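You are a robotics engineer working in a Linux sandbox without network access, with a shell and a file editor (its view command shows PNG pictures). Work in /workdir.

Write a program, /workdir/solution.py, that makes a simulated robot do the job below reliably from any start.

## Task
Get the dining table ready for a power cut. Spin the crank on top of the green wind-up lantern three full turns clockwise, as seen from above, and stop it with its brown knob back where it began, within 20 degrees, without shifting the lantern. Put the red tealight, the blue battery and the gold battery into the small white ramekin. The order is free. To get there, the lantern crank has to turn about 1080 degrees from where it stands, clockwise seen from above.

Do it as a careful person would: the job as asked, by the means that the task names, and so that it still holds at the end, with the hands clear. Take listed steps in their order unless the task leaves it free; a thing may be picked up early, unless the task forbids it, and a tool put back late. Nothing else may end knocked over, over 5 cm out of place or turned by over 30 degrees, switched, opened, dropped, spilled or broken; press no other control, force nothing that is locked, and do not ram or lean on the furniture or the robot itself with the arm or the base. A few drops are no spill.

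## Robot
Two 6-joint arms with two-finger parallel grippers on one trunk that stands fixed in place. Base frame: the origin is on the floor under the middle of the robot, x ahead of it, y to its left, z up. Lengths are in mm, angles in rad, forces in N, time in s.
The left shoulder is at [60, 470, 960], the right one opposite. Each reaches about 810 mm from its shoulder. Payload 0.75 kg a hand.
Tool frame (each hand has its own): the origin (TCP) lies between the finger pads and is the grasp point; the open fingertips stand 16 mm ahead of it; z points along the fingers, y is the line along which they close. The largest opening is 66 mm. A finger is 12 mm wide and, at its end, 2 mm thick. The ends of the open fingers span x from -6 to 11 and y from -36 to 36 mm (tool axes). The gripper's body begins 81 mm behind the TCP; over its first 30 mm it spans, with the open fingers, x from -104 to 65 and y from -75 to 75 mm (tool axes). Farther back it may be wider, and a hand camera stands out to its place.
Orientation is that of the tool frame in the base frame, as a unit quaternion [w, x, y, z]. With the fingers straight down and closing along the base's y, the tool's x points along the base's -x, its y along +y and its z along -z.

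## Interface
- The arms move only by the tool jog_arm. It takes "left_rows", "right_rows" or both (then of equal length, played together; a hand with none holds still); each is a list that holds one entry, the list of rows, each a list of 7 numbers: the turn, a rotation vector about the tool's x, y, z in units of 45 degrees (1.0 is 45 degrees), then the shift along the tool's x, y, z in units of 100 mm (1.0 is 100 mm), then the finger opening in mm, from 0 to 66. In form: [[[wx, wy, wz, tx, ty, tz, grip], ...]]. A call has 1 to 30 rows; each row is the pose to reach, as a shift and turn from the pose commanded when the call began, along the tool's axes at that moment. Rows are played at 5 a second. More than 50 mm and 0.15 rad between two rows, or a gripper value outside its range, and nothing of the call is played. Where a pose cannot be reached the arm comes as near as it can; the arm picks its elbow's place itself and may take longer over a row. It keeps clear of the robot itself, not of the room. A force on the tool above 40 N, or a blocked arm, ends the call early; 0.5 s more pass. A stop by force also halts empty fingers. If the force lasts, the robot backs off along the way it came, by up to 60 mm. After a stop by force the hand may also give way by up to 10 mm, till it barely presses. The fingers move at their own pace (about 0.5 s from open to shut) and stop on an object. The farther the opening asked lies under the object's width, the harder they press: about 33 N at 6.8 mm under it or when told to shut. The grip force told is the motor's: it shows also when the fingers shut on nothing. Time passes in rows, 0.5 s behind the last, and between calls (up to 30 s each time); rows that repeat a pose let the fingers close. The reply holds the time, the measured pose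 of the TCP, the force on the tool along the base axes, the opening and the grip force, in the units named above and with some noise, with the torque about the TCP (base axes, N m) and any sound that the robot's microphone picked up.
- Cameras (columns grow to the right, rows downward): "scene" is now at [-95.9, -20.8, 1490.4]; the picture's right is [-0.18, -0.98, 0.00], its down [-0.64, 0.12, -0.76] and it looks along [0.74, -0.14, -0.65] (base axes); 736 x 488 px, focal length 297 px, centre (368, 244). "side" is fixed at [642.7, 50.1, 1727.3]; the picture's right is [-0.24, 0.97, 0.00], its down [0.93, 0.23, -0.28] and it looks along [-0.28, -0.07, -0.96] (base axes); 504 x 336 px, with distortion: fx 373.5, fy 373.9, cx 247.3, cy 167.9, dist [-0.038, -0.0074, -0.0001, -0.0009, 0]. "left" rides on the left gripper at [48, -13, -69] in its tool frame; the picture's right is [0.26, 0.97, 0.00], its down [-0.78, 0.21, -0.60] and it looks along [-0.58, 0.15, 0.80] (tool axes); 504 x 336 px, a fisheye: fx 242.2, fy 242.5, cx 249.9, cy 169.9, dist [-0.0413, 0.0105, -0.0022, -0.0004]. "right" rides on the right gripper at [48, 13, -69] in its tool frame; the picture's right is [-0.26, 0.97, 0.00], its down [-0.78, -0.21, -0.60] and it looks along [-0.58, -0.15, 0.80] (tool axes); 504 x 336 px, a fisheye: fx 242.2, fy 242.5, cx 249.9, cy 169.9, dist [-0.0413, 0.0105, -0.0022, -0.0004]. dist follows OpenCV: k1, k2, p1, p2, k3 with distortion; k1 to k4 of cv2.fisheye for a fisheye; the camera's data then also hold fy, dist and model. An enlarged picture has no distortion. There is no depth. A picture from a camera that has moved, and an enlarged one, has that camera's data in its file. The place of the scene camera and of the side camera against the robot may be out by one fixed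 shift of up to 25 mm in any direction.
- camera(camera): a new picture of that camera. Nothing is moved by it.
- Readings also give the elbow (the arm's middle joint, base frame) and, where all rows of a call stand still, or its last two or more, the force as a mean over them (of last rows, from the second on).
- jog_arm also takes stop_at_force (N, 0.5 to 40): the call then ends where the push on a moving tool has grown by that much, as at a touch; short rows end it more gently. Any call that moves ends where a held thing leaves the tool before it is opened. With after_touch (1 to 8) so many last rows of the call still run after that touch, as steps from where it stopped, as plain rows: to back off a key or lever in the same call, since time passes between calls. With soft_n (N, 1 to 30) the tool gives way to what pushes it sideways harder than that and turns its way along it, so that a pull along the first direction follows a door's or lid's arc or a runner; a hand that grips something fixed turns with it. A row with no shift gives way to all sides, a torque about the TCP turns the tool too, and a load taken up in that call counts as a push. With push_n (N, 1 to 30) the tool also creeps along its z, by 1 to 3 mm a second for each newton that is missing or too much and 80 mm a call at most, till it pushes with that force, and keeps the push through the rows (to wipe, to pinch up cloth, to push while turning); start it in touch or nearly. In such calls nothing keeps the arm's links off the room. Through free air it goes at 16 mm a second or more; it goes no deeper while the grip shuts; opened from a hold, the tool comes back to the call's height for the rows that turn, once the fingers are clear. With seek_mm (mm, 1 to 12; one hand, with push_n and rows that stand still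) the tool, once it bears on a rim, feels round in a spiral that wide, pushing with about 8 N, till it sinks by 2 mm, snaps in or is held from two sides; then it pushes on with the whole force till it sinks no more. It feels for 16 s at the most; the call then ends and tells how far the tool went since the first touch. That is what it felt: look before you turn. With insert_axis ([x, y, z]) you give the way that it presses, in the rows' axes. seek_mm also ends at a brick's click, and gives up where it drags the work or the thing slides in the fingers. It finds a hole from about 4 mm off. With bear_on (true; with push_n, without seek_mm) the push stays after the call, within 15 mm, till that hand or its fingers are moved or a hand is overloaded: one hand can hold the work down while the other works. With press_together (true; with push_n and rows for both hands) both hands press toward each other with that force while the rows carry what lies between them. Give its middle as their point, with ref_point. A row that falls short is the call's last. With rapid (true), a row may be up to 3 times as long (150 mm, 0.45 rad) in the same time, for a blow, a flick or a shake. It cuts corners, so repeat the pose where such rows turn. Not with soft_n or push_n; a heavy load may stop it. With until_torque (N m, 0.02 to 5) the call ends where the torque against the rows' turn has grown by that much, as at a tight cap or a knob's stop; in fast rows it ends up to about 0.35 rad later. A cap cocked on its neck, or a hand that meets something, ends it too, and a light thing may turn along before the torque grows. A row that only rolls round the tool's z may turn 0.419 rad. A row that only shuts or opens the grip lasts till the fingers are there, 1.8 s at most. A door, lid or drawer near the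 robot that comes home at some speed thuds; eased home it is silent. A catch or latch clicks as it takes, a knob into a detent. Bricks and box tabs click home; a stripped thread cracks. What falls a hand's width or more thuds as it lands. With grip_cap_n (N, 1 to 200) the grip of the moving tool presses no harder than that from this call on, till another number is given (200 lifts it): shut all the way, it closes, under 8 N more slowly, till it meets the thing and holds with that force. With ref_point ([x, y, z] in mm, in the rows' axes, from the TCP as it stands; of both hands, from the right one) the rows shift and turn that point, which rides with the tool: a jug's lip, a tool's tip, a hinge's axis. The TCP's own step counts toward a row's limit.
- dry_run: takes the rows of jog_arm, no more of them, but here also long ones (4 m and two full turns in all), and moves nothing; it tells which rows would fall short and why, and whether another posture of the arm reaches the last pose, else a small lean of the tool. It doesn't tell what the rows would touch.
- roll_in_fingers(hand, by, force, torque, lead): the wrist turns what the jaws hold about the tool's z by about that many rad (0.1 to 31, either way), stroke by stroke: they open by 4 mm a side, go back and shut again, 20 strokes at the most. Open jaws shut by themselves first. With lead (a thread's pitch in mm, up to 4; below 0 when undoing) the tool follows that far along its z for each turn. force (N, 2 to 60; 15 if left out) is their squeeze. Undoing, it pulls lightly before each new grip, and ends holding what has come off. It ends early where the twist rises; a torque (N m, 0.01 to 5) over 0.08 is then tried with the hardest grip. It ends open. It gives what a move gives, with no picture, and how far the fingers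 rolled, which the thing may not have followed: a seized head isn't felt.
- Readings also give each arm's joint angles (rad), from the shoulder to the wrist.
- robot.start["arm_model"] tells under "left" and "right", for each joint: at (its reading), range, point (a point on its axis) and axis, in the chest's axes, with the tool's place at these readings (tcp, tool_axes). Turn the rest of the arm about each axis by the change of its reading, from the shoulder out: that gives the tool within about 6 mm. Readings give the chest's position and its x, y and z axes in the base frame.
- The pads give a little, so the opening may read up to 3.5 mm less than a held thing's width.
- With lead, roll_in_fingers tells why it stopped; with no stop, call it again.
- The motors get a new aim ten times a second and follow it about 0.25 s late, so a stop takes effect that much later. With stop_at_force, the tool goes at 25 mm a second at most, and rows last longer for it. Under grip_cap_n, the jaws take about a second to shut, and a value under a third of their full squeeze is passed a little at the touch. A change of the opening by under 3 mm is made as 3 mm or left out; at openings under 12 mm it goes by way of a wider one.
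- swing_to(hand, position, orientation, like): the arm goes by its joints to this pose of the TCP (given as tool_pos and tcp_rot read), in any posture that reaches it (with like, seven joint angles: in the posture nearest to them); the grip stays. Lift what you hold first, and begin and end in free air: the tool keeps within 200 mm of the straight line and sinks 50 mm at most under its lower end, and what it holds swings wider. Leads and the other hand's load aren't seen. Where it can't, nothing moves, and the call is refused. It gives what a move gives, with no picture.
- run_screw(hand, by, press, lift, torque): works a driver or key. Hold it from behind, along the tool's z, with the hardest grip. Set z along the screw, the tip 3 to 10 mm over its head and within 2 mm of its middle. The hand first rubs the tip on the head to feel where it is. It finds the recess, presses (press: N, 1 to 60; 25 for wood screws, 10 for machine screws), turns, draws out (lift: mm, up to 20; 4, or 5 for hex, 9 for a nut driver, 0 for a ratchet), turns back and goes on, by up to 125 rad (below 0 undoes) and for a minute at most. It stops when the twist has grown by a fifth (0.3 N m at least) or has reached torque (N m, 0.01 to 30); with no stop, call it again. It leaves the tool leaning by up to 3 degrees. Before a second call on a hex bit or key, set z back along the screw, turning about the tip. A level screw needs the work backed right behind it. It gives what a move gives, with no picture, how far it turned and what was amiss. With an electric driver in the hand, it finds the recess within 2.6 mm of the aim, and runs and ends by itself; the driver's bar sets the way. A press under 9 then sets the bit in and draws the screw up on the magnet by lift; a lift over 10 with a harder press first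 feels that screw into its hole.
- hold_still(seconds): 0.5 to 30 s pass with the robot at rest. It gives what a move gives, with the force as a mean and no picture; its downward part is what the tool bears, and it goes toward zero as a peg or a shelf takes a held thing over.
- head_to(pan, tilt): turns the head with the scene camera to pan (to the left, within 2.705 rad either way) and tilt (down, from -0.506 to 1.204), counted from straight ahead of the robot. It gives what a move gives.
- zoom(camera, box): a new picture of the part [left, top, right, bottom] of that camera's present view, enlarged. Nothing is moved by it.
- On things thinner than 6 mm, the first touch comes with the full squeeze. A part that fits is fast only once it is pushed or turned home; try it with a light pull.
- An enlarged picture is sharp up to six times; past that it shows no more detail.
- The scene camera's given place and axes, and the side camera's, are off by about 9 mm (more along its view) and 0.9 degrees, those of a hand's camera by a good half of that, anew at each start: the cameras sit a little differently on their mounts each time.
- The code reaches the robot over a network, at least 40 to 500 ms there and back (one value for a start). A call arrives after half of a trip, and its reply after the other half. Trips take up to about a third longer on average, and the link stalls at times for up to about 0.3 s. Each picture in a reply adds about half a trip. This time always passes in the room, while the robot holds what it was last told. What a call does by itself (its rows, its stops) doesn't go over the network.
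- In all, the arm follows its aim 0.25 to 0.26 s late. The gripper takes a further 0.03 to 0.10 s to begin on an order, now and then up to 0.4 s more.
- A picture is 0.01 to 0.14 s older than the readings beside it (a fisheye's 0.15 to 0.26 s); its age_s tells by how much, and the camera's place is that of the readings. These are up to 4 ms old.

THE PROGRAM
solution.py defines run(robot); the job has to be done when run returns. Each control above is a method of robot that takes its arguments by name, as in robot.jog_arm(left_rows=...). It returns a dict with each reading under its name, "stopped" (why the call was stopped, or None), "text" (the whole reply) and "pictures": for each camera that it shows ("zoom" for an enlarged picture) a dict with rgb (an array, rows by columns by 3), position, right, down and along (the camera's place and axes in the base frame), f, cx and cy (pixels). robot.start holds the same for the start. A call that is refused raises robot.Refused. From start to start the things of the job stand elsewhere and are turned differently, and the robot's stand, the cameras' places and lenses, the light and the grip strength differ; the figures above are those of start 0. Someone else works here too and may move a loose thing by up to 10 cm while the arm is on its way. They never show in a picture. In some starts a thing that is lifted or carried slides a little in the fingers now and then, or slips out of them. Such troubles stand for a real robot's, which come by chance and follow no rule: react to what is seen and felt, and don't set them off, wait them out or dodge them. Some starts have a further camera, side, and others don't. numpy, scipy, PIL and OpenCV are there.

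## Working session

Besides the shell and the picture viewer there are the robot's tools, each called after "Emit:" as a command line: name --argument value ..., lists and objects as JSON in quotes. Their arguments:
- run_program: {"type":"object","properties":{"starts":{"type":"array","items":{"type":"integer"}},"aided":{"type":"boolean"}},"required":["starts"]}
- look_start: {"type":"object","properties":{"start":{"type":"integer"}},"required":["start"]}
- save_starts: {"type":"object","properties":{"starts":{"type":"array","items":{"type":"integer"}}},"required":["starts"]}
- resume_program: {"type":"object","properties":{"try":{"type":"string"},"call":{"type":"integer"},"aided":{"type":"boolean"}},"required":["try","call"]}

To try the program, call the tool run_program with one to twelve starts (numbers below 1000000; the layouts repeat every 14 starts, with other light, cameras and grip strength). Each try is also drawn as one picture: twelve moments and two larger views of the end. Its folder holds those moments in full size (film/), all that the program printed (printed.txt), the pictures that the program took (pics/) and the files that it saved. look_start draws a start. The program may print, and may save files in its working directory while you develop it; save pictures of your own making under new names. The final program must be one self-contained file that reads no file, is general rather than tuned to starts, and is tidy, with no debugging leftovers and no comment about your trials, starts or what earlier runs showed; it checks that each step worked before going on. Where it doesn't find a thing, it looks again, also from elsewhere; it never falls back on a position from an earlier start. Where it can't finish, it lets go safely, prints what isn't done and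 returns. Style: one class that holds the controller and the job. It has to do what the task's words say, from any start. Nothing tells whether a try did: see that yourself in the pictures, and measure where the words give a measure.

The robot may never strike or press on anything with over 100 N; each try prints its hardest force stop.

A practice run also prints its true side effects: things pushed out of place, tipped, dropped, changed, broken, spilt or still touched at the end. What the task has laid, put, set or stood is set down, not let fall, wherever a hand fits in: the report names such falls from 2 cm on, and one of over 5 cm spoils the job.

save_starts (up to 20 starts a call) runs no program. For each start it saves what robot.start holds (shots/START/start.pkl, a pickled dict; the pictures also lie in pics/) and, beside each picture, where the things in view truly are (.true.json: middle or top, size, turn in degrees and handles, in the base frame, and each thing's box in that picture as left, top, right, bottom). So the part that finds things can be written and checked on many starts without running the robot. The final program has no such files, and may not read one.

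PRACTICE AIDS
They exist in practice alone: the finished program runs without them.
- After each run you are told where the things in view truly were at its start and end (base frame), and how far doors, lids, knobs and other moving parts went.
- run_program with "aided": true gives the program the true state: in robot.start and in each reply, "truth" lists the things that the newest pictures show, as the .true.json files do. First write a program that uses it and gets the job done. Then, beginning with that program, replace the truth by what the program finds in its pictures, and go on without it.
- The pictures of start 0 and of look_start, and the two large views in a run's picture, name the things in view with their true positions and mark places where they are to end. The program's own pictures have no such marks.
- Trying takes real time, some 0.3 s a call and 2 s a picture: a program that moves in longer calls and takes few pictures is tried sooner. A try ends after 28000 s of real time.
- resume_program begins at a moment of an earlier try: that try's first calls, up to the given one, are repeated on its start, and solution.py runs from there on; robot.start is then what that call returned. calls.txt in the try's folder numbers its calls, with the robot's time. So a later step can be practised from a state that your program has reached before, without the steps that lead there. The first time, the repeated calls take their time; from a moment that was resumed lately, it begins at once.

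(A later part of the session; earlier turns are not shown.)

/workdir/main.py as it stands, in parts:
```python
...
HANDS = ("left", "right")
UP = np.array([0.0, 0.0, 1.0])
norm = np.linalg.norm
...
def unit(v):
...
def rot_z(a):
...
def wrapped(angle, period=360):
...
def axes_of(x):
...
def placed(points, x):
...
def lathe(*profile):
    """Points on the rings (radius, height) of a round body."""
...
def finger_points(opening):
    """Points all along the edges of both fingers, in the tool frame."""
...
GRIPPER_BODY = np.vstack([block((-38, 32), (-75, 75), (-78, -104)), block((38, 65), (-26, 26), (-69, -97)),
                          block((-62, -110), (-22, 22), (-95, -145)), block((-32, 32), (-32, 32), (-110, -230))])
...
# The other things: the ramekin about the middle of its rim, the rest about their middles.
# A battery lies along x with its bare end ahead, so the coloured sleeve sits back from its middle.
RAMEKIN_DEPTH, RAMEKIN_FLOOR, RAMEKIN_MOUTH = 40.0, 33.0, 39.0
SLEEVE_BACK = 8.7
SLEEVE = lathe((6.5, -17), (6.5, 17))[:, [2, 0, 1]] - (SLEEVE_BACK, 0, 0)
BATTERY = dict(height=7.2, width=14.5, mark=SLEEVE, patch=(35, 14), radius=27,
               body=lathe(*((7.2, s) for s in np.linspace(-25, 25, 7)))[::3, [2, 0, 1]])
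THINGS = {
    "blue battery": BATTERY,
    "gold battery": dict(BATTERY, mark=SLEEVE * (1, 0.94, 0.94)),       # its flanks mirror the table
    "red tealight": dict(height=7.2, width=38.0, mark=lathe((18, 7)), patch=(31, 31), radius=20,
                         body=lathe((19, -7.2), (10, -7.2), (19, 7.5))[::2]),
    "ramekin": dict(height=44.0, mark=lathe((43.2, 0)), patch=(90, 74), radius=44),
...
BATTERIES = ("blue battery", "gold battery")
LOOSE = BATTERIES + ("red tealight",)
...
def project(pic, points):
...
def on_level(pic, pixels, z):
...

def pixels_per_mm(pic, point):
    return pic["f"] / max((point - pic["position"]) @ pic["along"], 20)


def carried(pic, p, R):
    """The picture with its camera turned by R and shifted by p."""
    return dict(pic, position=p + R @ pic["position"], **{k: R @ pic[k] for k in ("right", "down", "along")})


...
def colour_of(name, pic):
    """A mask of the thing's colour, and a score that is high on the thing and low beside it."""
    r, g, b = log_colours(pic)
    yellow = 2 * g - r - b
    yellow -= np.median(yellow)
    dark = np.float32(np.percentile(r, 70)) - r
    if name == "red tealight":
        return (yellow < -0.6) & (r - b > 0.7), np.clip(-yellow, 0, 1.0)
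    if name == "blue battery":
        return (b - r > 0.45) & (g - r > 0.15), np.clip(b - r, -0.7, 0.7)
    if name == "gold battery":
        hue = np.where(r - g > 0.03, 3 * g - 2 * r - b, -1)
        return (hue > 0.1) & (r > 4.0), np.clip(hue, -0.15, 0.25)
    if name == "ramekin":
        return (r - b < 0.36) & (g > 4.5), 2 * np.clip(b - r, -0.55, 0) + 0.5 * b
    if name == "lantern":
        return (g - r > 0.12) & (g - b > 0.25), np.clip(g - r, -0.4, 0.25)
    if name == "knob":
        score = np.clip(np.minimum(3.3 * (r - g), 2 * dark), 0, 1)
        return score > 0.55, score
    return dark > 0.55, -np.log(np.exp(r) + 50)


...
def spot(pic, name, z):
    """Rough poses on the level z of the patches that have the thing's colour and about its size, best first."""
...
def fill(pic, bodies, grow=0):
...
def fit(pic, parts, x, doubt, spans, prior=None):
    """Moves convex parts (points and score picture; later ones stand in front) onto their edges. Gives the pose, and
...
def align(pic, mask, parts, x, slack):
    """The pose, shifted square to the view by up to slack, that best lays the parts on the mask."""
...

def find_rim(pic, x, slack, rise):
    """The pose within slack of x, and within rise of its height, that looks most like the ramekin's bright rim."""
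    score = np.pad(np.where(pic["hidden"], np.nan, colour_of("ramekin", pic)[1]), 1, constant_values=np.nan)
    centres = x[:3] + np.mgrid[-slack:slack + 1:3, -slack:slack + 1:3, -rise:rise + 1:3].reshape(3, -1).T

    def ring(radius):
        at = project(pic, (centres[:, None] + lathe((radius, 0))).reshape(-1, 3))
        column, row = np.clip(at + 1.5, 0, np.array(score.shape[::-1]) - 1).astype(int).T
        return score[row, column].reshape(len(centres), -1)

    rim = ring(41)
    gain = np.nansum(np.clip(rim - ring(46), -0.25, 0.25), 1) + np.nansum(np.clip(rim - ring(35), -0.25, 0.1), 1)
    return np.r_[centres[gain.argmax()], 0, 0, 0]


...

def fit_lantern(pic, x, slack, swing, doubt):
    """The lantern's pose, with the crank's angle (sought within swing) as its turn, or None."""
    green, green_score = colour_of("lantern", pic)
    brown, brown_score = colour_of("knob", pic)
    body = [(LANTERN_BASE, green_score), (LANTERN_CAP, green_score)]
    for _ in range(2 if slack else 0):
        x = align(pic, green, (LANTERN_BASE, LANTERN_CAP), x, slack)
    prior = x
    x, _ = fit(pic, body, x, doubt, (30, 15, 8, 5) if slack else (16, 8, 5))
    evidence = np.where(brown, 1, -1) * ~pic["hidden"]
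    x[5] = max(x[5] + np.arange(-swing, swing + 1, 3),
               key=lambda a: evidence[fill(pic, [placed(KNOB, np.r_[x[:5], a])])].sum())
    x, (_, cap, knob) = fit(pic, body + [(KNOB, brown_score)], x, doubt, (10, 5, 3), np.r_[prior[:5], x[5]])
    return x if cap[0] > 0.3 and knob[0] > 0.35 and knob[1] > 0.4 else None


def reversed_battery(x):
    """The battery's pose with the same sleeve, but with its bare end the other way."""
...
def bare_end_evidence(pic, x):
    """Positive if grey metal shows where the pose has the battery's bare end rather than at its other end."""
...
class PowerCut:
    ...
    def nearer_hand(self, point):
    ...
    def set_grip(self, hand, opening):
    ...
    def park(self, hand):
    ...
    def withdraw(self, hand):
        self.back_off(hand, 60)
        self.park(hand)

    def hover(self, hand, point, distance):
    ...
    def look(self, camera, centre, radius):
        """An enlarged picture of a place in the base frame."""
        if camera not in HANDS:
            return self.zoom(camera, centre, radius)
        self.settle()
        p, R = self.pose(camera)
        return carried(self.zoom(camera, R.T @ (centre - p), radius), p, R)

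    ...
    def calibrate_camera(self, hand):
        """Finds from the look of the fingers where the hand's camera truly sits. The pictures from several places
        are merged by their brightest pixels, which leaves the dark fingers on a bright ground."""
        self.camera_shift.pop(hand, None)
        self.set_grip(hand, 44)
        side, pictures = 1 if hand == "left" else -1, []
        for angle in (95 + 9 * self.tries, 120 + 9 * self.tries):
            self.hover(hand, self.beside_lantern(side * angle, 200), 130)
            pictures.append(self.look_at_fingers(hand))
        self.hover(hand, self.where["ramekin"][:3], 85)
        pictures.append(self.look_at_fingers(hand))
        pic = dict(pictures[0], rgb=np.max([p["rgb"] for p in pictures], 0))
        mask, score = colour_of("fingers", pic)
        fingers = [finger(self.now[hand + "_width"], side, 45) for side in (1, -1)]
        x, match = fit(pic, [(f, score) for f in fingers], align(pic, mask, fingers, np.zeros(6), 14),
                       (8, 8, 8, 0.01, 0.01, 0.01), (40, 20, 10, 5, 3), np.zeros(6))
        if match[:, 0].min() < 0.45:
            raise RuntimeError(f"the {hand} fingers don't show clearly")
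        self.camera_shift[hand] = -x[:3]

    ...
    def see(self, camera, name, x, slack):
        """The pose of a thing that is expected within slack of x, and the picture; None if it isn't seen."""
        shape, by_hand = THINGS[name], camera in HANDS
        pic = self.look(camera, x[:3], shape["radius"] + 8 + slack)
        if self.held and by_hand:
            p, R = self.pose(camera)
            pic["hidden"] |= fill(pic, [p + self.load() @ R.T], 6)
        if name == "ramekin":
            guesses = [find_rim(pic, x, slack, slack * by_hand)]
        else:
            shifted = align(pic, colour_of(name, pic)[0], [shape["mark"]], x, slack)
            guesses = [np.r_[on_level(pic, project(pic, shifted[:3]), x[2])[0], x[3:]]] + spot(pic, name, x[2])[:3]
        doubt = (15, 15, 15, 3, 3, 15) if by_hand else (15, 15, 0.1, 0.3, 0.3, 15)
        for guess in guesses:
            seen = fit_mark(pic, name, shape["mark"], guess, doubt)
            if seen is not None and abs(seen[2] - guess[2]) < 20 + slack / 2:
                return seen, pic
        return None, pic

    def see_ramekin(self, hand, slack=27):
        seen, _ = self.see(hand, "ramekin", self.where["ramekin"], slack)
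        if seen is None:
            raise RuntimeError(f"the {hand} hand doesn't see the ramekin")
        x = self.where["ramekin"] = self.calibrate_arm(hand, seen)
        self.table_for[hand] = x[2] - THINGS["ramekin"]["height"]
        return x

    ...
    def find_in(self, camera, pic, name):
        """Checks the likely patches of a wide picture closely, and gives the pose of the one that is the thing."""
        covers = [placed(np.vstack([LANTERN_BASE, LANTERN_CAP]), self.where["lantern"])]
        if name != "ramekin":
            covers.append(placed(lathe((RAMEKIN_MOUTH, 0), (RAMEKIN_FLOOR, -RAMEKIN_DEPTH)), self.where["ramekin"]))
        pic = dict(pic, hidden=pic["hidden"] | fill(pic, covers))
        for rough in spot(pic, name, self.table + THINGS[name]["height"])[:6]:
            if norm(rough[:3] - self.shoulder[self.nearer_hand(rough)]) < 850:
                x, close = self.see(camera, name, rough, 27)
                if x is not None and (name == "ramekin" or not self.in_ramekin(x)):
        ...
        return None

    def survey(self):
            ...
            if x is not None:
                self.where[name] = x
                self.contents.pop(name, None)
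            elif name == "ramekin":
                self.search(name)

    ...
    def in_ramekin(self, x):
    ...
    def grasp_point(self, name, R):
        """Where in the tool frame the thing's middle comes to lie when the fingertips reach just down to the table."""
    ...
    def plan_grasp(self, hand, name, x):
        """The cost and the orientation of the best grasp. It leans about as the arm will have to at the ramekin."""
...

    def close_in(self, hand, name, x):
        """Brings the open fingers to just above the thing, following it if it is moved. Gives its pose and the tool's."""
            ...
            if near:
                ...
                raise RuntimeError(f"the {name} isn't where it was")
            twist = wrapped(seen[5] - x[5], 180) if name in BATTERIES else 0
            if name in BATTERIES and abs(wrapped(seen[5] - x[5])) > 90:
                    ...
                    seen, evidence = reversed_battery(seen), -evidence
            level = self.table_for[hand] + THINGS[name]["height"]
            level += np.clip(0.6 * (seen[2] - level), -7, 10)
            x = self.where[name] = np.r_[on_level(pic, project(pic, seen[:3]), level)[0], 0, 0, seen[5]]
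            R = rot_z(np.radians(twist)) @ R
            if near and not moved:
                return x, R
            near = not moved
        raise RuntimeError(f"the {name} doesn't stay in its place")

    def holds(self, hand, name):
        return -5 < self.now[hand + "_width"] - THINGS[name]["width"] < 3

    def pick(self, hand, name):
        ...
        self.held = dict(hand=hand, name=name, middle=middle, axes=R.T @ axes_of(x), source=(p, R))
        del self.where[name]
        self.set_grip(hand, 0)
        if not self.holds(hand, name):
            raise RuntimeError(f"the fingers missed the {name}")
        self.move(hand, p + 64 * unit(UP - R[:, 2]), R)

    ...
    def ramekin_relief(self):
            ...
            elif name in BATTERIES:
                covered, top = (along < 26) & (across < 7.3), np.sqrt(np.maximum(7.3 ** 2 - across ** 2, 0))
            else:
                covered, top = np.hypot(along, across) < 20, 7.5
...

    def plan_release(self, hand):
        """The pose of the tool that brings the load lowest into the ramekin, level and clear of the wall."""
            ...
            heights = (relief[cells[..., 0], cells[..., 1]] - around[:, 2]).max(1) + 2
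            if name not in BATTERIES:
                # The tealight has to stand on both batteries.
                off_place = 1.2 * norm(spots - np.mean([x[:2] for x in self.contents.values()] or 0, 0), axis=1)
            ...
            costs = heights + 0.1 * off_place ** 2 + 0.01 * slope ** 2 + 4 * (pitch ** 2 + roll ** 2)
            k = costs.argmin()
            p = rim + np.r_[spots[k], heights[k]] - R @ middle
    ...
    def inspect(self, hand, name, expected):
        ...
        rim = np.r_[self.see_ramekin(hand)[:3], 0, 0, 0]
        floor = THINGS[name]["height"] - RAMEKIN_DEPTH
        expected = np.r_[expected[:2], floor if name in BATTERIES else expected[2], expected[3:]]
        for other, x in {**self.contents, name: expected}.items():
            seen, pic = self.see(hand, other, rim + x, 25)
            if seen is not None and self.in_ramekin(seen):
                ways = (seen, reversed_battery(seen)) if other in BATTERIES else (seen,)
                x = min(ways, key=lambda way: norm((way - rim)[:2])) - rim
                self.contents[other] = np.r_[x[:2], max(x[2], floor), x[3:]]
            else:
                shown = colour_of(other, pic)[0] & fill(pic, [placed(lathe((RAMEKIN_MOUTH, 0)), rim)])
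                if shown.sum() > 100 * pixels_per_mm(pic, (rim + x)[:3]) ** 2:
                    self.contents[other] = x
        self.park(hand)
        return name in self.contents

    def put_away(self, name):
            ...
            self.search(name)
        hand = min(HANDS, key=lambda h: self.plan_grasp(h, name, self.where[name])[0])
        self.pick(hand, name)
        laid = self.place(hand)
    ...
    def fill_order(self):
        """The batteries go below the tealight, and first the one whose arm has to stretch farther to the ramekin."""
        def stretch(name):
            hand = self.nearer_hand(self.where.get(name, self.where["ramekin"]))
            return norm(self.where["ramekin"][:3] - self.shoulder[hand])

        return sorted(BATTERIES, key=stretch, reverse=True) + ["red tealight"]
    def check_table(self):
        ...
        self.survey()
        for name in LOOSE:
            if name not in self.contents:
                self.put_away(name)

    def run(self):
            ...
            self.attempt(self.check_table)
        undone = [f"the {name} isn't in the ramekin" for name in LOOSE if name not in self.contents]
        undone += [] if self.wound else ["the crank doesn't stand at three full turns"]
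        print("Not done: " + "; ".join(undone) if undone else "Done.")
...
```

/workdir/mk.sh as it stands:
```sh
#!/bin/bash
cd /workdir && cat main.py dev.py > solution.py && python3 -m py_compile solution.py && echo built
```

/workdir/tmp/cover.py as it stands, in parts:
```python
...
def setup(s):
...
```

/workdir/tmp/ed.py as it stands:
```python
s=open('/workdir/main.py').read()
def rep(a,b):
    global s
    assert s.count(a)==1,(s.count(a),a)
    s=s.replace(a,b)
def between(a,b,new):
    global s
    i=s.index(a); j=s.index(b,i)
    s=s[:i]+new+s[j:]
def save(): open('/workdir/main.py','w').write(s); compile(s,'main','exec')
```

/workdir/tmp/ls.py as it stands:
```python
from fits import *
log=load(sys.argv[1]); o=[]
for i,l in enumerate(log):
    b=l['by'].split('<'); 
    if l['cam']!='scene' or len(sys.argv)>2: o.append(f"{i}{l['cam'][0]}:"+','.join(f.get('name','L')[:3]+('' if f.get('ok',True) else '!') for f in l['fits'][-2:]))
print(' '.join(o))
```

```bash
cd /workdir/tmp; cat > edit4.py <<'E'
from ed import *
rep('return dark > 0.55, -np.log(np.exp(r) + 50)','return dark > 0.55, np.clip(dark, 0.15, 0.7)')
between('def find_rim(','def fit_lantern(','''def fit_rim(pic, x, slack, rise, doubt):
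    """The ramekin's pose, sought within slack of x and within rise of its height, or None."""
    score = colour_of("ramekin", pic)[1]
    known = np.pad(np.where(pic["hidden"], np.nan, score), 1, constant_values=np.nan)
    centres = x[:3] + np.mgrid[-slack:slack + 1:3, -slack:slack + 1:3, -rise:rise + 1:3].reshape(3, -1).T

    def ring(radius):
        at = project(pic, (centres[:, None] + lathe((radius, 0))).reshape(-1, 3))
        column, row = np.clip(at + 1.5, 0, np.array(known.shape[::-1]) - 1).astype(int).T
        return known[row, column].reshape(len(centres), -1)

    rim = ring(41)
    gain = np.nansum(np.clip(rim - ring(46), -0.25, 0.25), 1) + np.nansum(np.clip(rim - ring(35), -0.25, 0.1), 1)
    x = np.r_[centres[gain.argmax()], 0, 0, 0]
    # Where the white wall backs the rim's outer edge, its inner edge shows instead.
    edges = [(THINGS["ramekin"]["mark"], score), (lathe((RAMEKIN_MOUTH, 0)), -score)]
    x, (outer, inner) = fit(pic, edges, x, doubt, spans_for(pic, x, (2.5, 1.8, 1.2, 0)))
    return x if outer[0] > 0.3 and outer[0] + inner[0] > 0.7 and outer[1] > 0.5 else None


def fit_mark(pic, name, mark, x, doubt):
    """The pose at which the thing's coloured part fits the picture, or None."""
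    mask, score = colour_of(name, pic)
    x, ((on_edge, in_sight),) = fit(pic, [(mark, score)], x, doubt, spans_for(pic, x, (5, 2.5, 1.2, 0)))
    inner, near, far = (fill(pic, [placed(mark, x)], by) & ~pic["hidden"] for by in (0, *spans_for(pic, x, (2, 6))))
    around = far & ~near
    coloured = mask[inner].sum() > 0.4 * inner.sum() and mask[around].sum() < 0.15 * around.sum()
    return x if on_edge > THINGS[name]["edge"] and in_sight > 0.35 and coloured else None


''')
rep('''def carried(pic''','''def spans_for(pic, x, lengths):
    """These lengths at the pose x, in pixels."""
    return [max(3, round(length * pixels_per_mm(pic, x[:3]))) for length in lengths]


def carried(pic''')
rep('RAMEKIN_MOUTH = 40.0, 33.0, 39.0','RAMEKIN_MOUTH = 40.0, 33.0, 38.6')
rep('patch=(35, 14), radius=27,','patch=(35, 14), edge=0.45, radius=27,')
rep('''mark=SLEEVE * (1, 0.94, 0.94)),       # its flanks''','''mark=SLEEVE * (1, 0.94, 0.94), edge=0.28),       # its flanks''')
rep('patch=(31, 31), radius=20','patch=(31, 31), edge=0.45, radius=20')
rep('''so the coloured sleeve sits back from its middle.
''','''so the coloured sleeve sits back from its middle.
# mark: the coloured part; patch: its size in plan; edge: the share of its outline that has to show as an edge.
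''')
between('        x, match = fit(pic, [(f, score) for f in fingers]','            raise RuntimeError(f"the {hand} fingers','''        guesses = [align(pic, mask, fingers, np.array([0, 0, z, 0, 0, 0]), 14) for z in (-9, 0, 9)]
        fits = [fit(pic, [(f, score) for f in fingers], guess, (8, 8, 8, 0.01, 0.01, 0.01), (40, 20, 10, 5, 3),
                    np.zeros(6)) for guess in guesses]
        x, match = max(fits, key=lambda f: f[1][:, 0].min())
        if match[:, 0].min() < 0.5 - 0.02 * self.tries:
''')
between('''        if name == "ramekin":
            guesses = [find_rim''','    def see_ramekin(','''        doubt = (15, 15, 15, 3, 3, 15) if by_hand else (15, 15, 0.1, 0.3, 0.3, 15)
        if name == "ramekin":
            return fit_rim(pic, x, slack, slack * by_hand, doubt), pic
        for guess in [align(pic, colour_of(name, pic)[0], [shape["mark"]], x, slack)] + spot(pic, name, x[2])[:3]:
            seen = fit_mark(pic, name, shape["mark"], at_height(pic, guess, x[2]), doubt)
            if seen is not None and abs(seen[2] - x[2]) < 25 + slack / 2:
                return seen, pic
        return None, pic

''')
rep('''def pixels_per_mm(''','''def at_height(pic, x, z):
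    """The pose slid along the line of sight to the level z, and set level."""
    return np.r_[on_level(pic, project(pic, x[:3]), z)[0], 0, 0, x[5]]


def pixels_per_mm(''')
rep('''        pic = dict(pic, hidden=pic["hidden"] | fill(pic, covers))
''','''        if camera not in HANDS:
            covers += [p + np.vstack([finger_points(66), GRIPPER_BODY]) @ R.T for p, R in map(self.pose, HANDS)]
        pic = dict(pic, hidden=pic["hidden"] | fill(pic, covers))
''')
rep('''                self.where[name] = x
                self.contents.pop(name, None)
''','''                self.where[name] = x
''')
rep('''            if name not in self.contents:
                self.put_away(name)
''','''            if name in self.where or name not in self.contents:
                self.put_away(name)
''')
rep('''        del self.where[name]
        self.set_grip(hand, 0)
''','''        del self.where[name]
        self.contents.pop(name, None)
        self.set_grip(hand, 0)
''')
rep('''for name in LOOSE if name not in self.contents]
        undone''','''for name in LOOSE
                  if name in self.where or name not in self.contents]
        undone''')
between('            twist = wrapped(seen[5] - x[5], 180)','            R = rot_z(np.radians(twist)) @ R','''            level = self.table_for[hand] + THINGS[name]["height"]
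            seen = at_height(pic, seen, level + np.clip(0.35 * (seen[2] - level), -3, 6))
            twist = wrapped(seen[5] - x[5], 180) if name in BATTERIES else 0
            if name in BATTERIES and abs(wrapped(seen[5] - x[5])) > 90:
                seen = reversed_battery(seen)
            moved = norm(seen[:3] - x[:3]) > (10 if near else 25) or abs(twist) > 15
            if name in BATTERIES:
                evidence = bare_end_evidence(pic, seen) + (0 if moved else evidence)
                if evidence < 0:
                    seen, evidence = reversed_battery(seen), -evidence
            x = self.where[name] = seen
''')
rep('''                covered, top = (along < 26) & (across < 7.3), np.sqrt(np.maximum(7.3 ** 2 - across ** 2, 0))
''','''                # A battery rolls aside when its flank is touched, so only its ridge counts.
                covered, top = (along < 26) & (across < 4), 7
''')
between('            if name not in BATTERIES:\n                # The tealight','            k = costs.argmin()','''            costs = heights + self.misplacement(spots, R @ axes[:, 0]) + 0.01 * slope ** 2 + 4 * (pitch ** 2 + roll ** 2)
''')
rep('''    def plan_release(self, hand):''','''    def misplacement(self, spots, length):
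        """A cost for each spot in the ramekin: the batteries belong side by side, and the tealight on both."""
        across, others = unit(np.cross(UP, length))[:2], list(self.contents.values())
        if self.held["name"] not in BATTERIES:
            return 0.2 * norm(spots - np.mean([x[:2] for x in others] or 0, 0), axis=1) ** 2
        if not others:
            return 0.2 * (np.abs(spots @ across) - 13) ** 2
        askew = wrapped(np.degrees(np.arctan2(length[1], length[0])) - others[0][5], 180)
        return 0.02 * askew ** 2 + 0.2 * np.maximum(15 - np.abs((spots - others[0][:2]) @ across), 0) ** 2

    def plan_release(self, hand):''')
between('        floor = THINGS[name]["height"] - RAMEKIN_DEPTH\n        expected','        self.park(hand)\n        return name in','''        for other, x in {**self.contents, name: expected}.items():
            if other in BATTERIES:
                x = np.r_[x[:2], THINGS[other]["height"] - RAMEKIN_DEPTH, x[3:]]
            seen, pic = self.see(hand, other, rim + x, 25)
            if seen is not None and self.in_ramekin(seen):
                seen = at_height(pic, seen, (rim + x)[2])
                ways = (seen, reversed_battery(seen)) if other in BATTERIES else (seen,)
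                self.contents[other] = min(ways, key=lambda way: norm((way - rim)[:2])) - rim
            else:
                shown = colour_of(other, pic)[0] & fill(pic, [placed(lathe((RAMEKIN_MOUTH, 0)), rim)])
                if shown.sum() > 100 * pixels_per_mm(pic, (rim + x)[:3]) ** 2:
                    self.contents[other] = x
''')
save()
E
python3 edit4.py; cat > cover2.py <<'E'
from cover import *
def job(s):
    P=setup(s); W=dict(P.where); P.contents={}; o=[]
    names=[n for n in P.fill_order() if n in W]
    for name in names:
        x=W[name]; P.held=None; P.grip={h:M.THINGS[name]['width']+15 for h in M.HANDS}
        c,R,h=min(((*P.plan_grasp(h,name,x),h) for h in M.HANDS),key=lambda o:o[0])
        P.held=dict(hand=h,name=name,middle=P.grasp_point(name,R),axes=R.T@M.axes_of(x)); P.grip[h]=0; del P.where[name]
        p,Q=P.plan_release(h); m=p+Q@P.held['middle']-W['ramekin'][:3]; A=Q@P.held['axes']; yaw=np.degrees(np.arctan2(A[1,0],A[0,0]))
        P.contents[name]=np.r_[m[:2],-32.8,0,0,yaw]
        o.append('%s (%3d %3d) h%2d y%3d lean%2d slope%2d d%d|'%(h[0],*np.round(m[:2]),m[2]+32.8-14.5*(name=='red tealight'),yaw%180,np.degrees(np.arccos(-Q[2,2])),np.degrees(abs(np.arcsin(A[2,0])) if name in M.BATTERIES else np.arccos(min(1,A[2,2]))),np.linalg.norm(p-200*Q[:,2]-P.shoulder[h])))
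    return s,o
if __name__=='__main__':
    with Pool(2) as p:
        for s,o in p.map(job,range(14)): print('%2d'%s,*o)
E
OMP_NUM_THREADS=1 python3 cover2.py
```

```text
 0 l ( -9  -9) h15 y131 lean28 slope 4 d583| r (  6   3) h 5 y130 lean 7 slope 0 d520| l (  0  -3) h10 y 41 lean29 slope 4 d581|
 1 l (  3  -9) h 8 y 17 lean17 slope 9 d565| r ( -3   9) h10 y 20 lean16 slope 4 d539| l (  0   0) h 7 y176 lean20 slope15 d556|
 2 l (  3  -9) h 6 y 18 lean17 slope 4 d564| r ( -3   9) h10 y 19 lean16 slope 4 d540| l (  0   0) h 7 y128 lean15 slope 0 d563|
 3 l (  3  -9) h 5 y 18 lean14 slope 4 d578| r ( -3   9) h 9 y 19 lean 7 slope 0 d534| l (  0   0) h 7 y120 lean15 slope 5 d571|
 4 r (  0  12) h11 y  0 lean20 slope 0 d580| l (  0  -9) h 5 y  0 lean12 slope 4 d575| l (  0   0) h 7 y 38 lean15 slope 0 d565|
 5 r (  3   9) h 4 y160 lean14 slope 0 d555| l ( -3  -9) h 9 y160 lean 7 slope 0 d555| l (  0   0) h 4 y 95 lean15 slope 7 d543|
 6 l (  3  -9) h 5 y 18 lean14 slope 4 d578| r ( -3   9) h 6 y 11 lean 8 slope 9 d516| l (  0   0) h 7 y127 lean20 slope 4 d567|
 7 r (  3   9) h 4 y160 lean14 slope 0 d555| l ( -3  -9) h 8 y159 lean16 slope 4 d512| l (  0   0) h 4 y104 lean15 slope 7 d535|
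 8 l (  3  -9) h 5 y 18 lean14 slope 4 d578| r ( -3   9) h10 y 19 lean16 slope 4 d490| l (  0   0) h 7 y 29 lean15 slope 0 d571|
 9 r ( -6   9) h13 y 40 lean24 slope 0 d572| l (  6  -6) h 5 y 39 lean 7 slope 4 d543| l (  0   0) h 4 y 49 lean 0 slope 4 d563|
10 l ( -9  -9) h15 y131 lean28 slope 4 d583| r (  6   6) h 5 y129 lean 8 slope 4 d521| l (  0   0) h10 y 21 lean25 slope 0 d585|
11 l (  3  -9) h 4 y 18 lean14 slope 4 d569| r (  0   9) h11 y 18 lean16 slope 9 d542| l (  0   0) h 7 y 50 lean15 slope 5 d564|
12 r (  6  -9) h10 y 36 lean20 slope14 d491| l (  3   6) h27 y 30 lean31 slope17 d580| l (  3  -3) h10 y112 lean29 slope 5 d572|
13 l (  3  -9) h 5 y 18 lean14 slope 4 d570| r ( -3   9) h11 y 18 lean16 slope 9 d540| l (  0   0) h 7 y 89 lean20 slope 9 d556|
```

```bash
cd /workdir/tmp; cat > edit5.py <<'E'
from ed import *
rep('''        hand = min(HANDS, key=lambda h: self.plan_grasp(h, name, self.where[name])[0])
''','''        hand = self.hand_for(name)
''')
rep('''    def close_in(self''','''    def hand_for(self, name):
        return min(HANDS, key=lambda hand: self.plan_grasp(hand, name, self.where[name])[0])

    def close_in(self''')
rep('''            hand = self.nearer_hand(self.where.get(name, self.where["ramekin"]))
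            return norm(self.where["ramekin"][:3] - self.shoulder[hand])
''','''            return norm(self.where["ramekin"][:3] - self.shoulder[self.hand_for(name)]) if name in self.where else 0
''')
save()
E
python3 edit5.py; cd ..; ./mk.sh
```

```text
built
```

Emit:
run_program --starts '[0,1,2,4,6,7,8,3]' --aided true

```text
start 0: the program ran to its end; ended at 330 s after 200 calls; force stops 0; side effects: none; picture: runs/030_start0/film.png
truly, at the start (base frame, mm): lantern crank middle [586.0, -107.0, 944.0], turned to 0.0 degrees (shut 0.0, open 360.0); tealight middle [647.0, 199.0, 767.0], turned 102.0 degrees; ramekin top [438.0, -85.0, 764.0], turned -135.0 degrees; rechargeable battery middle [531.0, -230.0, 767.0], turned 134.0 degrees; rechargeable battery middle [555.0, 153.0, 767.0], turned 115.0 degrees; ramekin middle [438.0, -85.0, 783.0], turned -135.0 degrees; wind-up lantern middle [608.0, -85.0, 835.0], turned -135.0 degrees
truly, at the end (base frame, mm): lantern crank middle [587.0, -109.0, 944.0], turned to 1076.0 degrees (shut 0.0, open 360.0); tealight middle [437.0, -79.0, 785.0], turned 62.0 degrees; ramekin top [438.0, -85.0, 764.0], turned -135.0 degrees; rechargeable battery middle [423.0, -83.0, 771.0], turned 89.0 degrees; rechargeable battery middle [450.0, -84.0, 771.0], turned 87.0 degrees
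truly, parts that move: lantern crank turns from 0 (shut) to 360 (open) degrees: 0 at the start, 0 to 1076 on the way, 1076 at the end; salt mill top turns from 0 (shut) to 360 (open) degrees: 0 at the start, 0 to 0 on the way, 0 at the end; wallet flap turns from 0 (shut) to 175 (open) degrees: -0 at the start, -0 to -0 on the way, -0 at the end
table [758,761,756]
gold l n2 [-20,0] td2 F[21,-11,-8] w13 rel [11,1,12] [-24,14] in [11,2,0,88]
blue r n2 [0,0] td-1 F[-7,-5,10] w13 rel [-9,0,9] [0,-7] in [12,1,0,89] [-14,2,0,90]
red  l n2 [-25,0] td0 F[12,-6,8] w36 rel [-1,3,29] [-30,0] in [12,1,0,89] [-16,-1,0,91] [-8,14,29,47]
0 116 281 476 643 834 1001 (1078)
Done.

start 1: the program ran to its end; ended at 328 s after 199 calls; force stops 0; side effects: none; picture: runs/030_start1/film.png
truly, at the start (base frame, mm): lantern crank middle [586.0, -36.0, 944.0], turned to 0.0 degrees (shut 0.0, open 360.0); tealight middle [648.0, 117.0, 767.0], turned 156.0 degrees; ramekin top [438.0, -14.0, 764.0], turned -135.0 degrees; rechargeable battery middle [534.0, -118.0, 767.0], turned -74.0 degrees; rechargeable battery middle [424.0, 67.0, 767.0], turned 54.0 degrees; ramekin middle [438.0, -14.0, 783.0], turned -135.0 degrees; wind-up lantern middle [608.0, -14.0, 835.0], turned -135.0 degrees
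truly, at the end (base frame, mm): lantern crank middle [588.0, -38.0, 944.0], turned to 1075.7 degrees (shut 0.0, open 360.0); tealight middle [433.0, -19.0, 785.0], turned 117.0 degrees; ramekin top [437.0, -17.0, 764.0], turned -133.0 degrees; rechargeable battery middle [423.0, -18.0, 771.0], turned -100.0 degrees; rechargeable battery middle [444.0, -25.0, 771.0], turned 72.0 degrees
truly, parts that move: lantern crank turns from 0 (shut) to 360 (open) degrees: 0 at the start, 0 to 1075.7 on the way, 1075.7 at the end; salt mill top turns from 0 (shut) to 360 (open) degrees: 0 at the start, 0 to 0 on the way, 0 at the end; wallet flap turns from 0 (shut) to 175 (open) degrees: -0 at the start, -0 to -0 on the way, -0 at the end
table [756,756,756]
gold l n2 [-15,4] td-0 F[5,-4,6] w13 rel [8,-3,5] [-10,14] in [6,-5,0,70]
blue r n2 [-20,0] td1 F[-17,-12,5] w13 rel [-13,2,10] [-9,14] in [8,-6,0,72] [-14,-2,0,-101]
red  l n2 [-35,0] td-1 F[-9,6,7] w36 rel [-1,-5,23] [-20,-7] in [8,-6,0,72] [-14,-2,0,-101] [-6,1,22,23]
0 102 288 463 648 822 1006 (1078)
Done.

start 2: the program ran to its end; ended at 378 s after 203 calls; force stops 0; side effects: none; picture: runs/030_start2/film.png
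truly, at the start (base frame, mm): lantern crank middle [586.0, -36.0, 944.0], turned to 0.0 degrees (shut 0.0, open 360.0); tealight middle [650.0, 275.0, 767.0], turned 149.0 degrees; ramekin top [438.0, -14.0, 764.0], turned -135.0 degrees; rechargeable battery middle [617.0, -240.0, 767.0], turned 154.0 degrees; rechargeable battery middle [545.0, 81.0, 767.0], turned -158.0 degrees; ramekin middle [438.0, -14.0, 783.0], turned -135.0 degrees; wind-up lantern middle [608.0, -14.0, 835.0], turned -135.0 degrees
truly, at the end (base frame, mm): lantern crank middle [589.0, -39.0, 944.0], turned to 1073.1 degrees (shut 0.0, open 360.0); tealight middle [436.0, -17.0, 785.0], turned 120.0 degrees; ramekin top [438.0, -14.0, 764.0], turned -135.0 degrees; rechargeable battery middle [444.0, -7.0, 771.0], turned 145.0 degrees; rechargeable battery middle [431.0, -25.0, 771.0], turned 146.0 degrees
truly, parts that move: lantern crank turns from 0 (shut) to 360 (open) degrees: 0 at the start, 0 to 1073.1 on the way, 1073.1 at the end; lunch bag flap turns from 0 (shut) to 140 (open) degrees: -0 at the start, -0 to -0 on the way, -0 at the end; wallet flap turns from 0 (shut) to 175 (open) degrees: -0 at the start, -0 to -0 on the way, -0 at the end; lunch bag strap turns from 0 (shut) to 90 (open) degrees: -8 at the start, -8 to -8 on the way, -8 at the end; salt mill top turns from 0 (shut) to 360 (open) degrees: 0 at the start, 0 to 0 on the way, 0 at the end
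table [759,759,758]
gold l n2 [-24,-16] td3 F[16,-18,-8] w13 rel [-5,-8,5] [-14,-14] in [-7,-10,0,146]
blue r n4 [-15,8] td2 F[12,4,9] w13 rel [7,6,6] [-10,7] in [-10,-11,0,144] [3,7,0,144]
red  l n2 [-15,0] td-0 F[25,-8,8] w36 rel [-3,-3,23] [-15,-7] in [-10,-11,0,144] [3,7,0,144] [-6,-1,23,44]
-0 110 285 466 642 825 1001 (1076)
Done.

start 4: the program ran to its end; ended at 352 s after 217 calls; force stops 0; side effects: none; picture: runs/030_start4/film.png
truly, at the start (base frame, mm): lantern crank middle [622.0, -1.0, 944.0], turned to 0.0 degrees (shut 0.0, open 360.0); tealight middle [552.0, 134.0, 767.0], turned 58.0 degrees; ramekin top [474.0, 21.0, 764.0], turned -135.0 degrees; rechargeable battery middle [538.0, -98.0, 767.0], turned -96.0 degrees; rechargeable battery middle [595.0, 263.0, 767.0], turned 80.0 degrees; ramekin middle [474.0, 21.0, 783.0], turned -135.0 degrees; wind-up lantern middle [643.0, 21.0, 835.0], turned -135.0 degrees
truly, at the end (base frame, mm): lantern crank middle [621.0, 0.0, 944.0], turned to 1080.6 degrees (shut 0.0, open 360.0); tealight middle [475.0, 19.0, 785.0], turned 52.0 degrees; ramekin top [476.0, 20.0, 764.0], turned -136.0 degrees; rechargeable battery middle [488.0, 24.0, 771.0], turned -62.0 degrees; rechargeable battery middle [465.0, 19.0, 771.0], turned 121.0 degrees
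truly, parts that move: lantern crank turns from 0 (shut) to 360 (open) degrees: 0 at the start, 0 to 1080.6 on the way, 1080.6 at the end; wallet flap turns from 0 (shut) to 175 (open) degrees: -0 at the start, -0 to -0 on the way, -0 at the end; salt mill top turns from 0 (shut) to 360 (open) degrees: 0 at the start, 0 to 0 on the way, 0 at the end
table [761,760,761]
blue r n2 [-15,-4] td0 F[6,2,8] w13 rel [10,5,7] [0,-21] in [11,2,0,-59]
gold l n2 [-5,4] td-1 F[6,-2,5] w14 rel [-9,-6,6] [-15,-14] in [13,3,0,-61] [-12,1,0,122]
Trouble: the red tealight isn't where it was
red  l n2 [-10,0] td-0 F[-18,9,3] w36 rel [-1,0,21] [-15,0] in [13,3,0,-61] [-12,1,0,122] [-4,1,22,67]
0 175 368 529 730 893 (1082)
Done.

start 6: the program ran to its end; ended at 407 s after 215 calls; force stops 0; side effects: none; picture: runs/030_start6/film.png
truly, at the start (base frame, mm): lantern crank middle [551.0, -71.0, 944.0], turned to 0.0 degrees (shut 0.0, open 360.0); tealight middle [597.0, 109.0, 767.0], turned 118.0 degrees; ramekin top [403.0, -49.0, 764.0], turned -135.0 degrees; rechargeable battery middle [552.0, -160.0, 767.0], turned 153.0 degrees; rechargeable battery middle [535.0, 190.0, 767.0], turned -132.0 degrees; ramekin middle [403.0, -49.0, 783.0], turned -135.0 degrees; wind-up lantern middle [573.0, -49.0, 835.0], turned -135.0 degrees
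truly, at the end (base frame, mm): lantern crank middle [552.0, -74.0, 944.0], turned to 1074.8 degrees (shut 0.0, open 360.0); tealight middle [399.0, -53.0, 785.0], turned 118.0 degrees; ramekin top [403.0, -49.0, 764.0], turned -135.0 degrees; rechargeable battery middle [395.0, -43.0, 771.0], turned -165.0 degrees; rechargeable battery middle [401.0, -60.0, 771.0], turned -158.0 degrees
truly, parts that move: lantern crank turns from 0 (shut) to 360 (open) degrees: 0 at the start, 0 to 1074.8 on the way, 1074.8 at the end; lunch bag flap turns from 0 (shut) to 140 (open) degrees: -0 at the start, -0 to -0 on the way, -0 at the end; wallet flap turns from 0 (shut) to 175 (open) degrees: -0 at the start, -0 to -0 on the way, -0 at the end; salt mill top turns from 0 (shut) to 360 (open) degrees: 0 at the start, 0 to 0 on the way, 0 at the end
table [758,760,757]
gold l n2 [-10,0] td1 F[-22,15,10] w13 rel [3,-7,6] [-5,-14] in [-5,-10,0,-159]
blue r n2 [5,24] td2 F[6,2,8] w13 rel [-4,10,8] [-5,7] in [-5,-11,0,-158] [-10,7,0,-164]
Trouble: the red tealight isn't where it was
red  l n2 [-40,0] td1 F[5,-1,5] w36 rel [-3,-2,24] [-24,-7] in [-5,-11,0,-158] [-10,7,0,-164] [-7,2,25,-155]
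-0 107 287 465 647 824 1007 (1077)
Done.

start 7: the program ran to its end; ended at 379 s after 201 calls; force stops 0; side effects: none; picture: runs/030_start7/film.png
truly, at the start (base frame, mm): lantern crank middle [551.0, -1.0, 944.0], turned to 0.0 degrees (shut 0.0, open 360.0); tealight middle [581.0, 153.0, 767.0], turned -126.0 degrees; ramekin top [403.0, 21.0, 764.0], turned -135.0 degrees; rechargeable battery middle [465.0, -129.0, 767.0], turned 102.0 degrees; rechargeable battery middle [444.0, 83.0, 767.0], turned -29.0 degrees; ramekin middle [403.0, 21.0, 783.0], turned -135.0 degrees; wind-up lantern middle [573.0, 21.0, 835.0], turned -135.0 degrees
truly, at the end (base frame, mm): lantern crank middle [552.0, -2.0, 944.0], turned to 1074.4 degrees (shut 0.0, open 360.0); tealight middle [401.0, 28.0, 785.0], turned -176.0 degrees; ramekin top [402.0, 22.0, 764.0], turned -135.0 degrees; rechargeable battery middle [411.0, 34.0, 771.0], turned 144.0 degrees; rechargeable battery middle [395.0, 17.0, 771.0], turned -42.0 degrees
truly, parts that move: lantern crank turns from 0 (shut) to 360 (open) degrees: 0 at the start, 0 to 1074.4 on the way, 1074.4 at the end; salt mill top turns from 0 (shut) to 360 (open) degrees: 0 at the start, 0 to 0 on the way, 0 at the end; lunch bag flap turns from 0 (shut) to 140 (open) degrees: -0 at the start, -0 to -0 on the way, -0 at the end; wallet flap turns from 0 (shut) to 175 (open) degrees: -0 at the start, -0 to -0 on the way, -0 at the end
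table [763,766,761]
blue r n2 [-5,0] td-1 F[6,3,8] w13 rel [5,8,6] [0,-14] in [4,8,0,149]
gold l n2 [-15,-12] td-2 F[5,-4,12] w13 rel [-6,-7,10] [-10,-7] in [6,14,0,147] [-7,-6,0,-40]
red  l n2 [-20,0] td-2 F[-17,10,7] w36 rel [-1,3,19] [-10,0] in [6,14,0,147] [-7,-6,0,-40] [-4,7,21,11]
0 186 369 543 730 906 (1075)
Done.

start 8: the program ran to its end; ended at 376 s after 217 calls; force stops 0; side effects: none; picture: runs/030_start8/film.png
truly, at the start (base frame, mm): lantern crank middle [551.0, -71.0, 944.0], turned to 0.0 degrees (shut 0.0, open 360.0); tealight middle [525.0, 94.0, 767.0], turned -131.0 degrees; ramekin top [403.0, -49.0, 764.0], turned -135.0 degrees; rechargeable battery middle [622.0, -249.0, 767.0], turned -149.0 degrees; rechargeable battery middle [459.0, 104.0, 767.0], turned -152.0 degrees; ramekin middle [403.0, -49.0, 783.0], turned -135.0 degrees; wind-up lantern middle [573.0, -49.0, 835.0], turned -135.0 degrees
truly, at the end (base frame, mm): lantern crank middle [552.0, -74.0, 944.0], turned to 1074.9 degrees (shut 0.0, open 360.0); tealight middle [403.0, -48.0, 785.0], turned -163.0 degrees; ramekin top [403.0, -48.0, 764.0], turned -135.0 degrees; rechargeable battery middle [396.0, -38.0, 771.0], turned -153.0 degrees; rechargeable battery middle [405.0, -58.0, 771.0], turned -160.0 degrees
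truly, parts that move: lantern crank turns from 0 (shut) to 360 (open) degrees: 0 at the start, 0 to 1074.9 on the way, 1074.9 at the end; lunch bag flap turns from 0 (shut) to 140 (open) degrees: -0 at the start, -0 to -0 on the way, -0 at the end; wallet flap turns from 0 (shut) to 175 (open) degrees: -0 at the start, -0 to -0 on the way, -0 at the end; lunch bag strap turns from 0 (shut) to 90 (open) degrees: -8 at the start, -8 to -8 on the way, -8 at the end; salt mill top turns from 0 (shut) to 360 (open) degrees: 0 at the start, 0 to 0 on the way, 0 at the end
table [758,758,759]
gold l n2 [-10,0] td-1 F[10,-12,12] w13 rel [3,-8,1] [-10,-14] in [2,-9,0,-158]
Trouble: the blue battery isn't where it was
blue r n2 [-10,4] td1 F[-8,-3,7] w12 rel [-4,10,8] [-10,7] in [1,-12,0,-165] [-5,10,0,-158]
red  l n2 [-10,0] td0 F[-17,14,7] w36 rel [-1,1,21] [-15,0] in [1,-12,0,-165] [-8,11,0,-153] [-3,4,22,57]
-0 108 278 468 638 828 998 (1077)
Done.

start 3: the program ran to its end; ended at 1292 s after 749 calls; force stops 0; side effects: none; picture: runs/030_start3/film.png
truly, at the start (base frame, mm): lantern crank middle [551.0, -71.0, 944.0], turned to 0.0 degrees (shut 0.0, open 360.0); tealight middle [533.0, 188.0, 767.0], turned -39.0 degrees; ramekin top [403.0, -49.0, 764.0], turned -135.0 degrees; rechargeable battery middle [482.0, -207.0, 767.0], turned 14.0 degrees; rechargeable battery middle [433.0, 61.0, 767.0], turned 142.0 degrees; ramekin middle [403.0, -49.0, 783.0], turned -135.0 degrees; wind-up lantern middle [573.0, -49.0, 835.0], turned -135.0 degrees
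truly, at the end (base frame, mm): lantern crank middle [553.0, -75.0, 944.0], turned to 1072.3 degrees (shut 0.0, open 360.0); tealight middle [446.0, 7.0, 779.0], turned -72.0 degrees; ramekin top [403.0, -49.0, 764.0], turned -135.0 degrees; rechargeable battery middle [412.0, -55.0, 771.0], turned 67.0 degrees; rechargeable battery middle [530.0, 44.0, 767.0], turned 136.0 degrees
truly, parts that move: lantern crank turns from 0 (shut) to 360 (open) degrees: 0 at the start, 0 to 1072.3 on the way, 1072.3 at the end; salt mill top turns from 0 (shut) to 360 (open) degrees: 0 at the start, 0 to 0 on the way, 0 at the end; wallet flap turns from 0 (shut) to 175 (open) degrees: -0 at the start, -0 to -0 on the way, -0 at the end; lunch bag flap turns from 0 (shut) to 140 (open) degrees: -0 at the start, -0 to -0 on the way, -0 at the end; lunch bag strap turns from 0 (shut) to 90 (open) degrees: -8 at the start, -8 to -8 on the way, -8 at the end
table [762,764,761]
Trouble: the gold battery isn't where it was
Trouble: the gold battery isn't where it was
Trouble: the gold battery isn't where it was
Trouble: the gold battery isn't where it was
Trouble: the gold battery isn't where it was
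Trouble: the gold battery isn't where it was
Trouble: the gold battery isn't where it was
Trouble: the gold battery isn't where it was
blue r n2 [0,0] td0 F[-20,-12,6] Trouble: the right arm stopped: stopped in row 7 (right hand): the held thing left the tool; the commanded pose is now the measured one
w0 rel [77,-154,53] [0,0] blue r n2 [0,0] td0 F[12,8,14] w12 rel [8,-4,2] [0,-7] in [10,-3,0,70]
red  l n2 [-10,0] td-2 F[-8,7,6] Trouble: the left arm stopped: stopped in row 10 (left hand): the held thing left the tool; the commanded pose is now the measured one
w0 rel [37,29,121] [-22,-2] in [10,-4,0,69]
Trouble: the red tealight isn't seen
in [10,-4,0,69]
Trouble: the red tealight isn't seen
in [10,-4,0,69]
Trouble: the red tealight isn't seen
in [9,-4,0,69]
Trouble: the red tealight isn't seen
in [9,-4,0,69]
Trouble: the red tealight isn't seen
in [10,-4,0,69]
Trouble: the red tealight isn't seen
in [8,-4,0,69]
Trouble: the red tealight isn't seen
0 105 287 464 643 824 1004 (1074)
Trouble: the gold battery isn't where it was
Trouble: the gold battery isn't where it was
Trouble: the gold battery isn't where it was
Trouble: the gold battery isn't where it was
Trouble: the gold battery isn't where it was
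Trouble: the gold battery isn't where it was
Trouble: the gold battery isn't where it was
Trouble: the gold battery isn't where it was
Not done: the gold battery isn't in the ramekin; the red tealight isn't in the ramekin
```

```bash
cd /workdir/tmp; python3 ls.py 030_start3 all | cut -c1-1500; grep -n "left the tool" ../runs/030_start3/calls.txt | head
```

```text
0s:L,L 1s: 2s:L 3s:blu 4s:gol 5s:red 6l: 7l: 8l:L,L 9l:L 10r: 11r: 12r:L,L 13r:L 14s: 15s:L 16s:blu 17s:gol 18s:red 19s: 20s:L 21s:blu 22s:gol 23s:red 24l:gol 25l:gol! 26s: 27s:L 28s:blu 29s:gol 30s:red 31l:gol 32l:gol!,gol! 33s: 34s:L 35s:blu 36s:gol 37s:red 38l:gol 39l:gol!,gol! 40s: 41s:L 42s:blu 43s:gol 44s:red 45l:gol 46l:gol!,gol! 47s: 48s:L 49s:blu 50s:gol 51s:red 52l:gol 53l:gol!,gol! 54s: 55s:L 56s:blu 57s:gol 58s:red 59l:gol 60l:gol!,gol! 61s: 62s:L 63s:blu 64s:gol 65s:red 66l:gol! 67s: 68s:L 69s:blu 70s:gol 71s:red 72l:gol 73l:gol!,gol! 74s: 75s:L 76s:blu 77s:gol 78s:red 79r:blu 80r:blu 81s: 82s:L 83s:blu 84s:gol 85s:red 86r:blu 87r:blu 88r:L 89r:blu 90r:L 91r:blu 92s: 93s:L 94s:gol 95s:red 96l:red 97l:red 98s: 99s:L 100s:gol 101r:L 102r:blu 103r:red! 104r: 105l: 106l: 107l: 108r: 109r: 110r: 111s: 112s:L 113s:gol 114r:L 115r:blu 116r:red! 117r: 118l: 119l: 120l: 121r: 122r: 123r: 124s: 125s:L 126s:gol 127r:L 128r:blu 129r:red! 130r: 131l: 132l: 133l: 134r: 135r: 136r: 137s: 138s:L 139s:gol 140r:L 141r:blu 142r:red! 143r: 144l: 145l: 146l: 147r: 148r: 149r: 150s: 151s:L 152s:gol 153r:L 154r:blu 155r:red! 156r: 157l: 158l: 159l: 160l: 161r: 162r: 163s: 164s:L 165s:gol 166r:L 167r:blu 168r:red! 169r: 170r: 171l: 172l: 173l: 174r: 175r: 176s: 177s:L 178s:gol 179r:L 180r:blu 181r:red! 182r: 183r: 184l: 185l: 186l: 187r: 188r: 189s:L,L 190r:L,L 191r:L,L 192r:L,L 193r:L,L 194r:L,L 195r:L,L 196r:L,L 197r:L,L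 198r:L,L 199r:L,L 200s: 201s:L 202s:gol 203s: 204s:L 205s:gol 20
```

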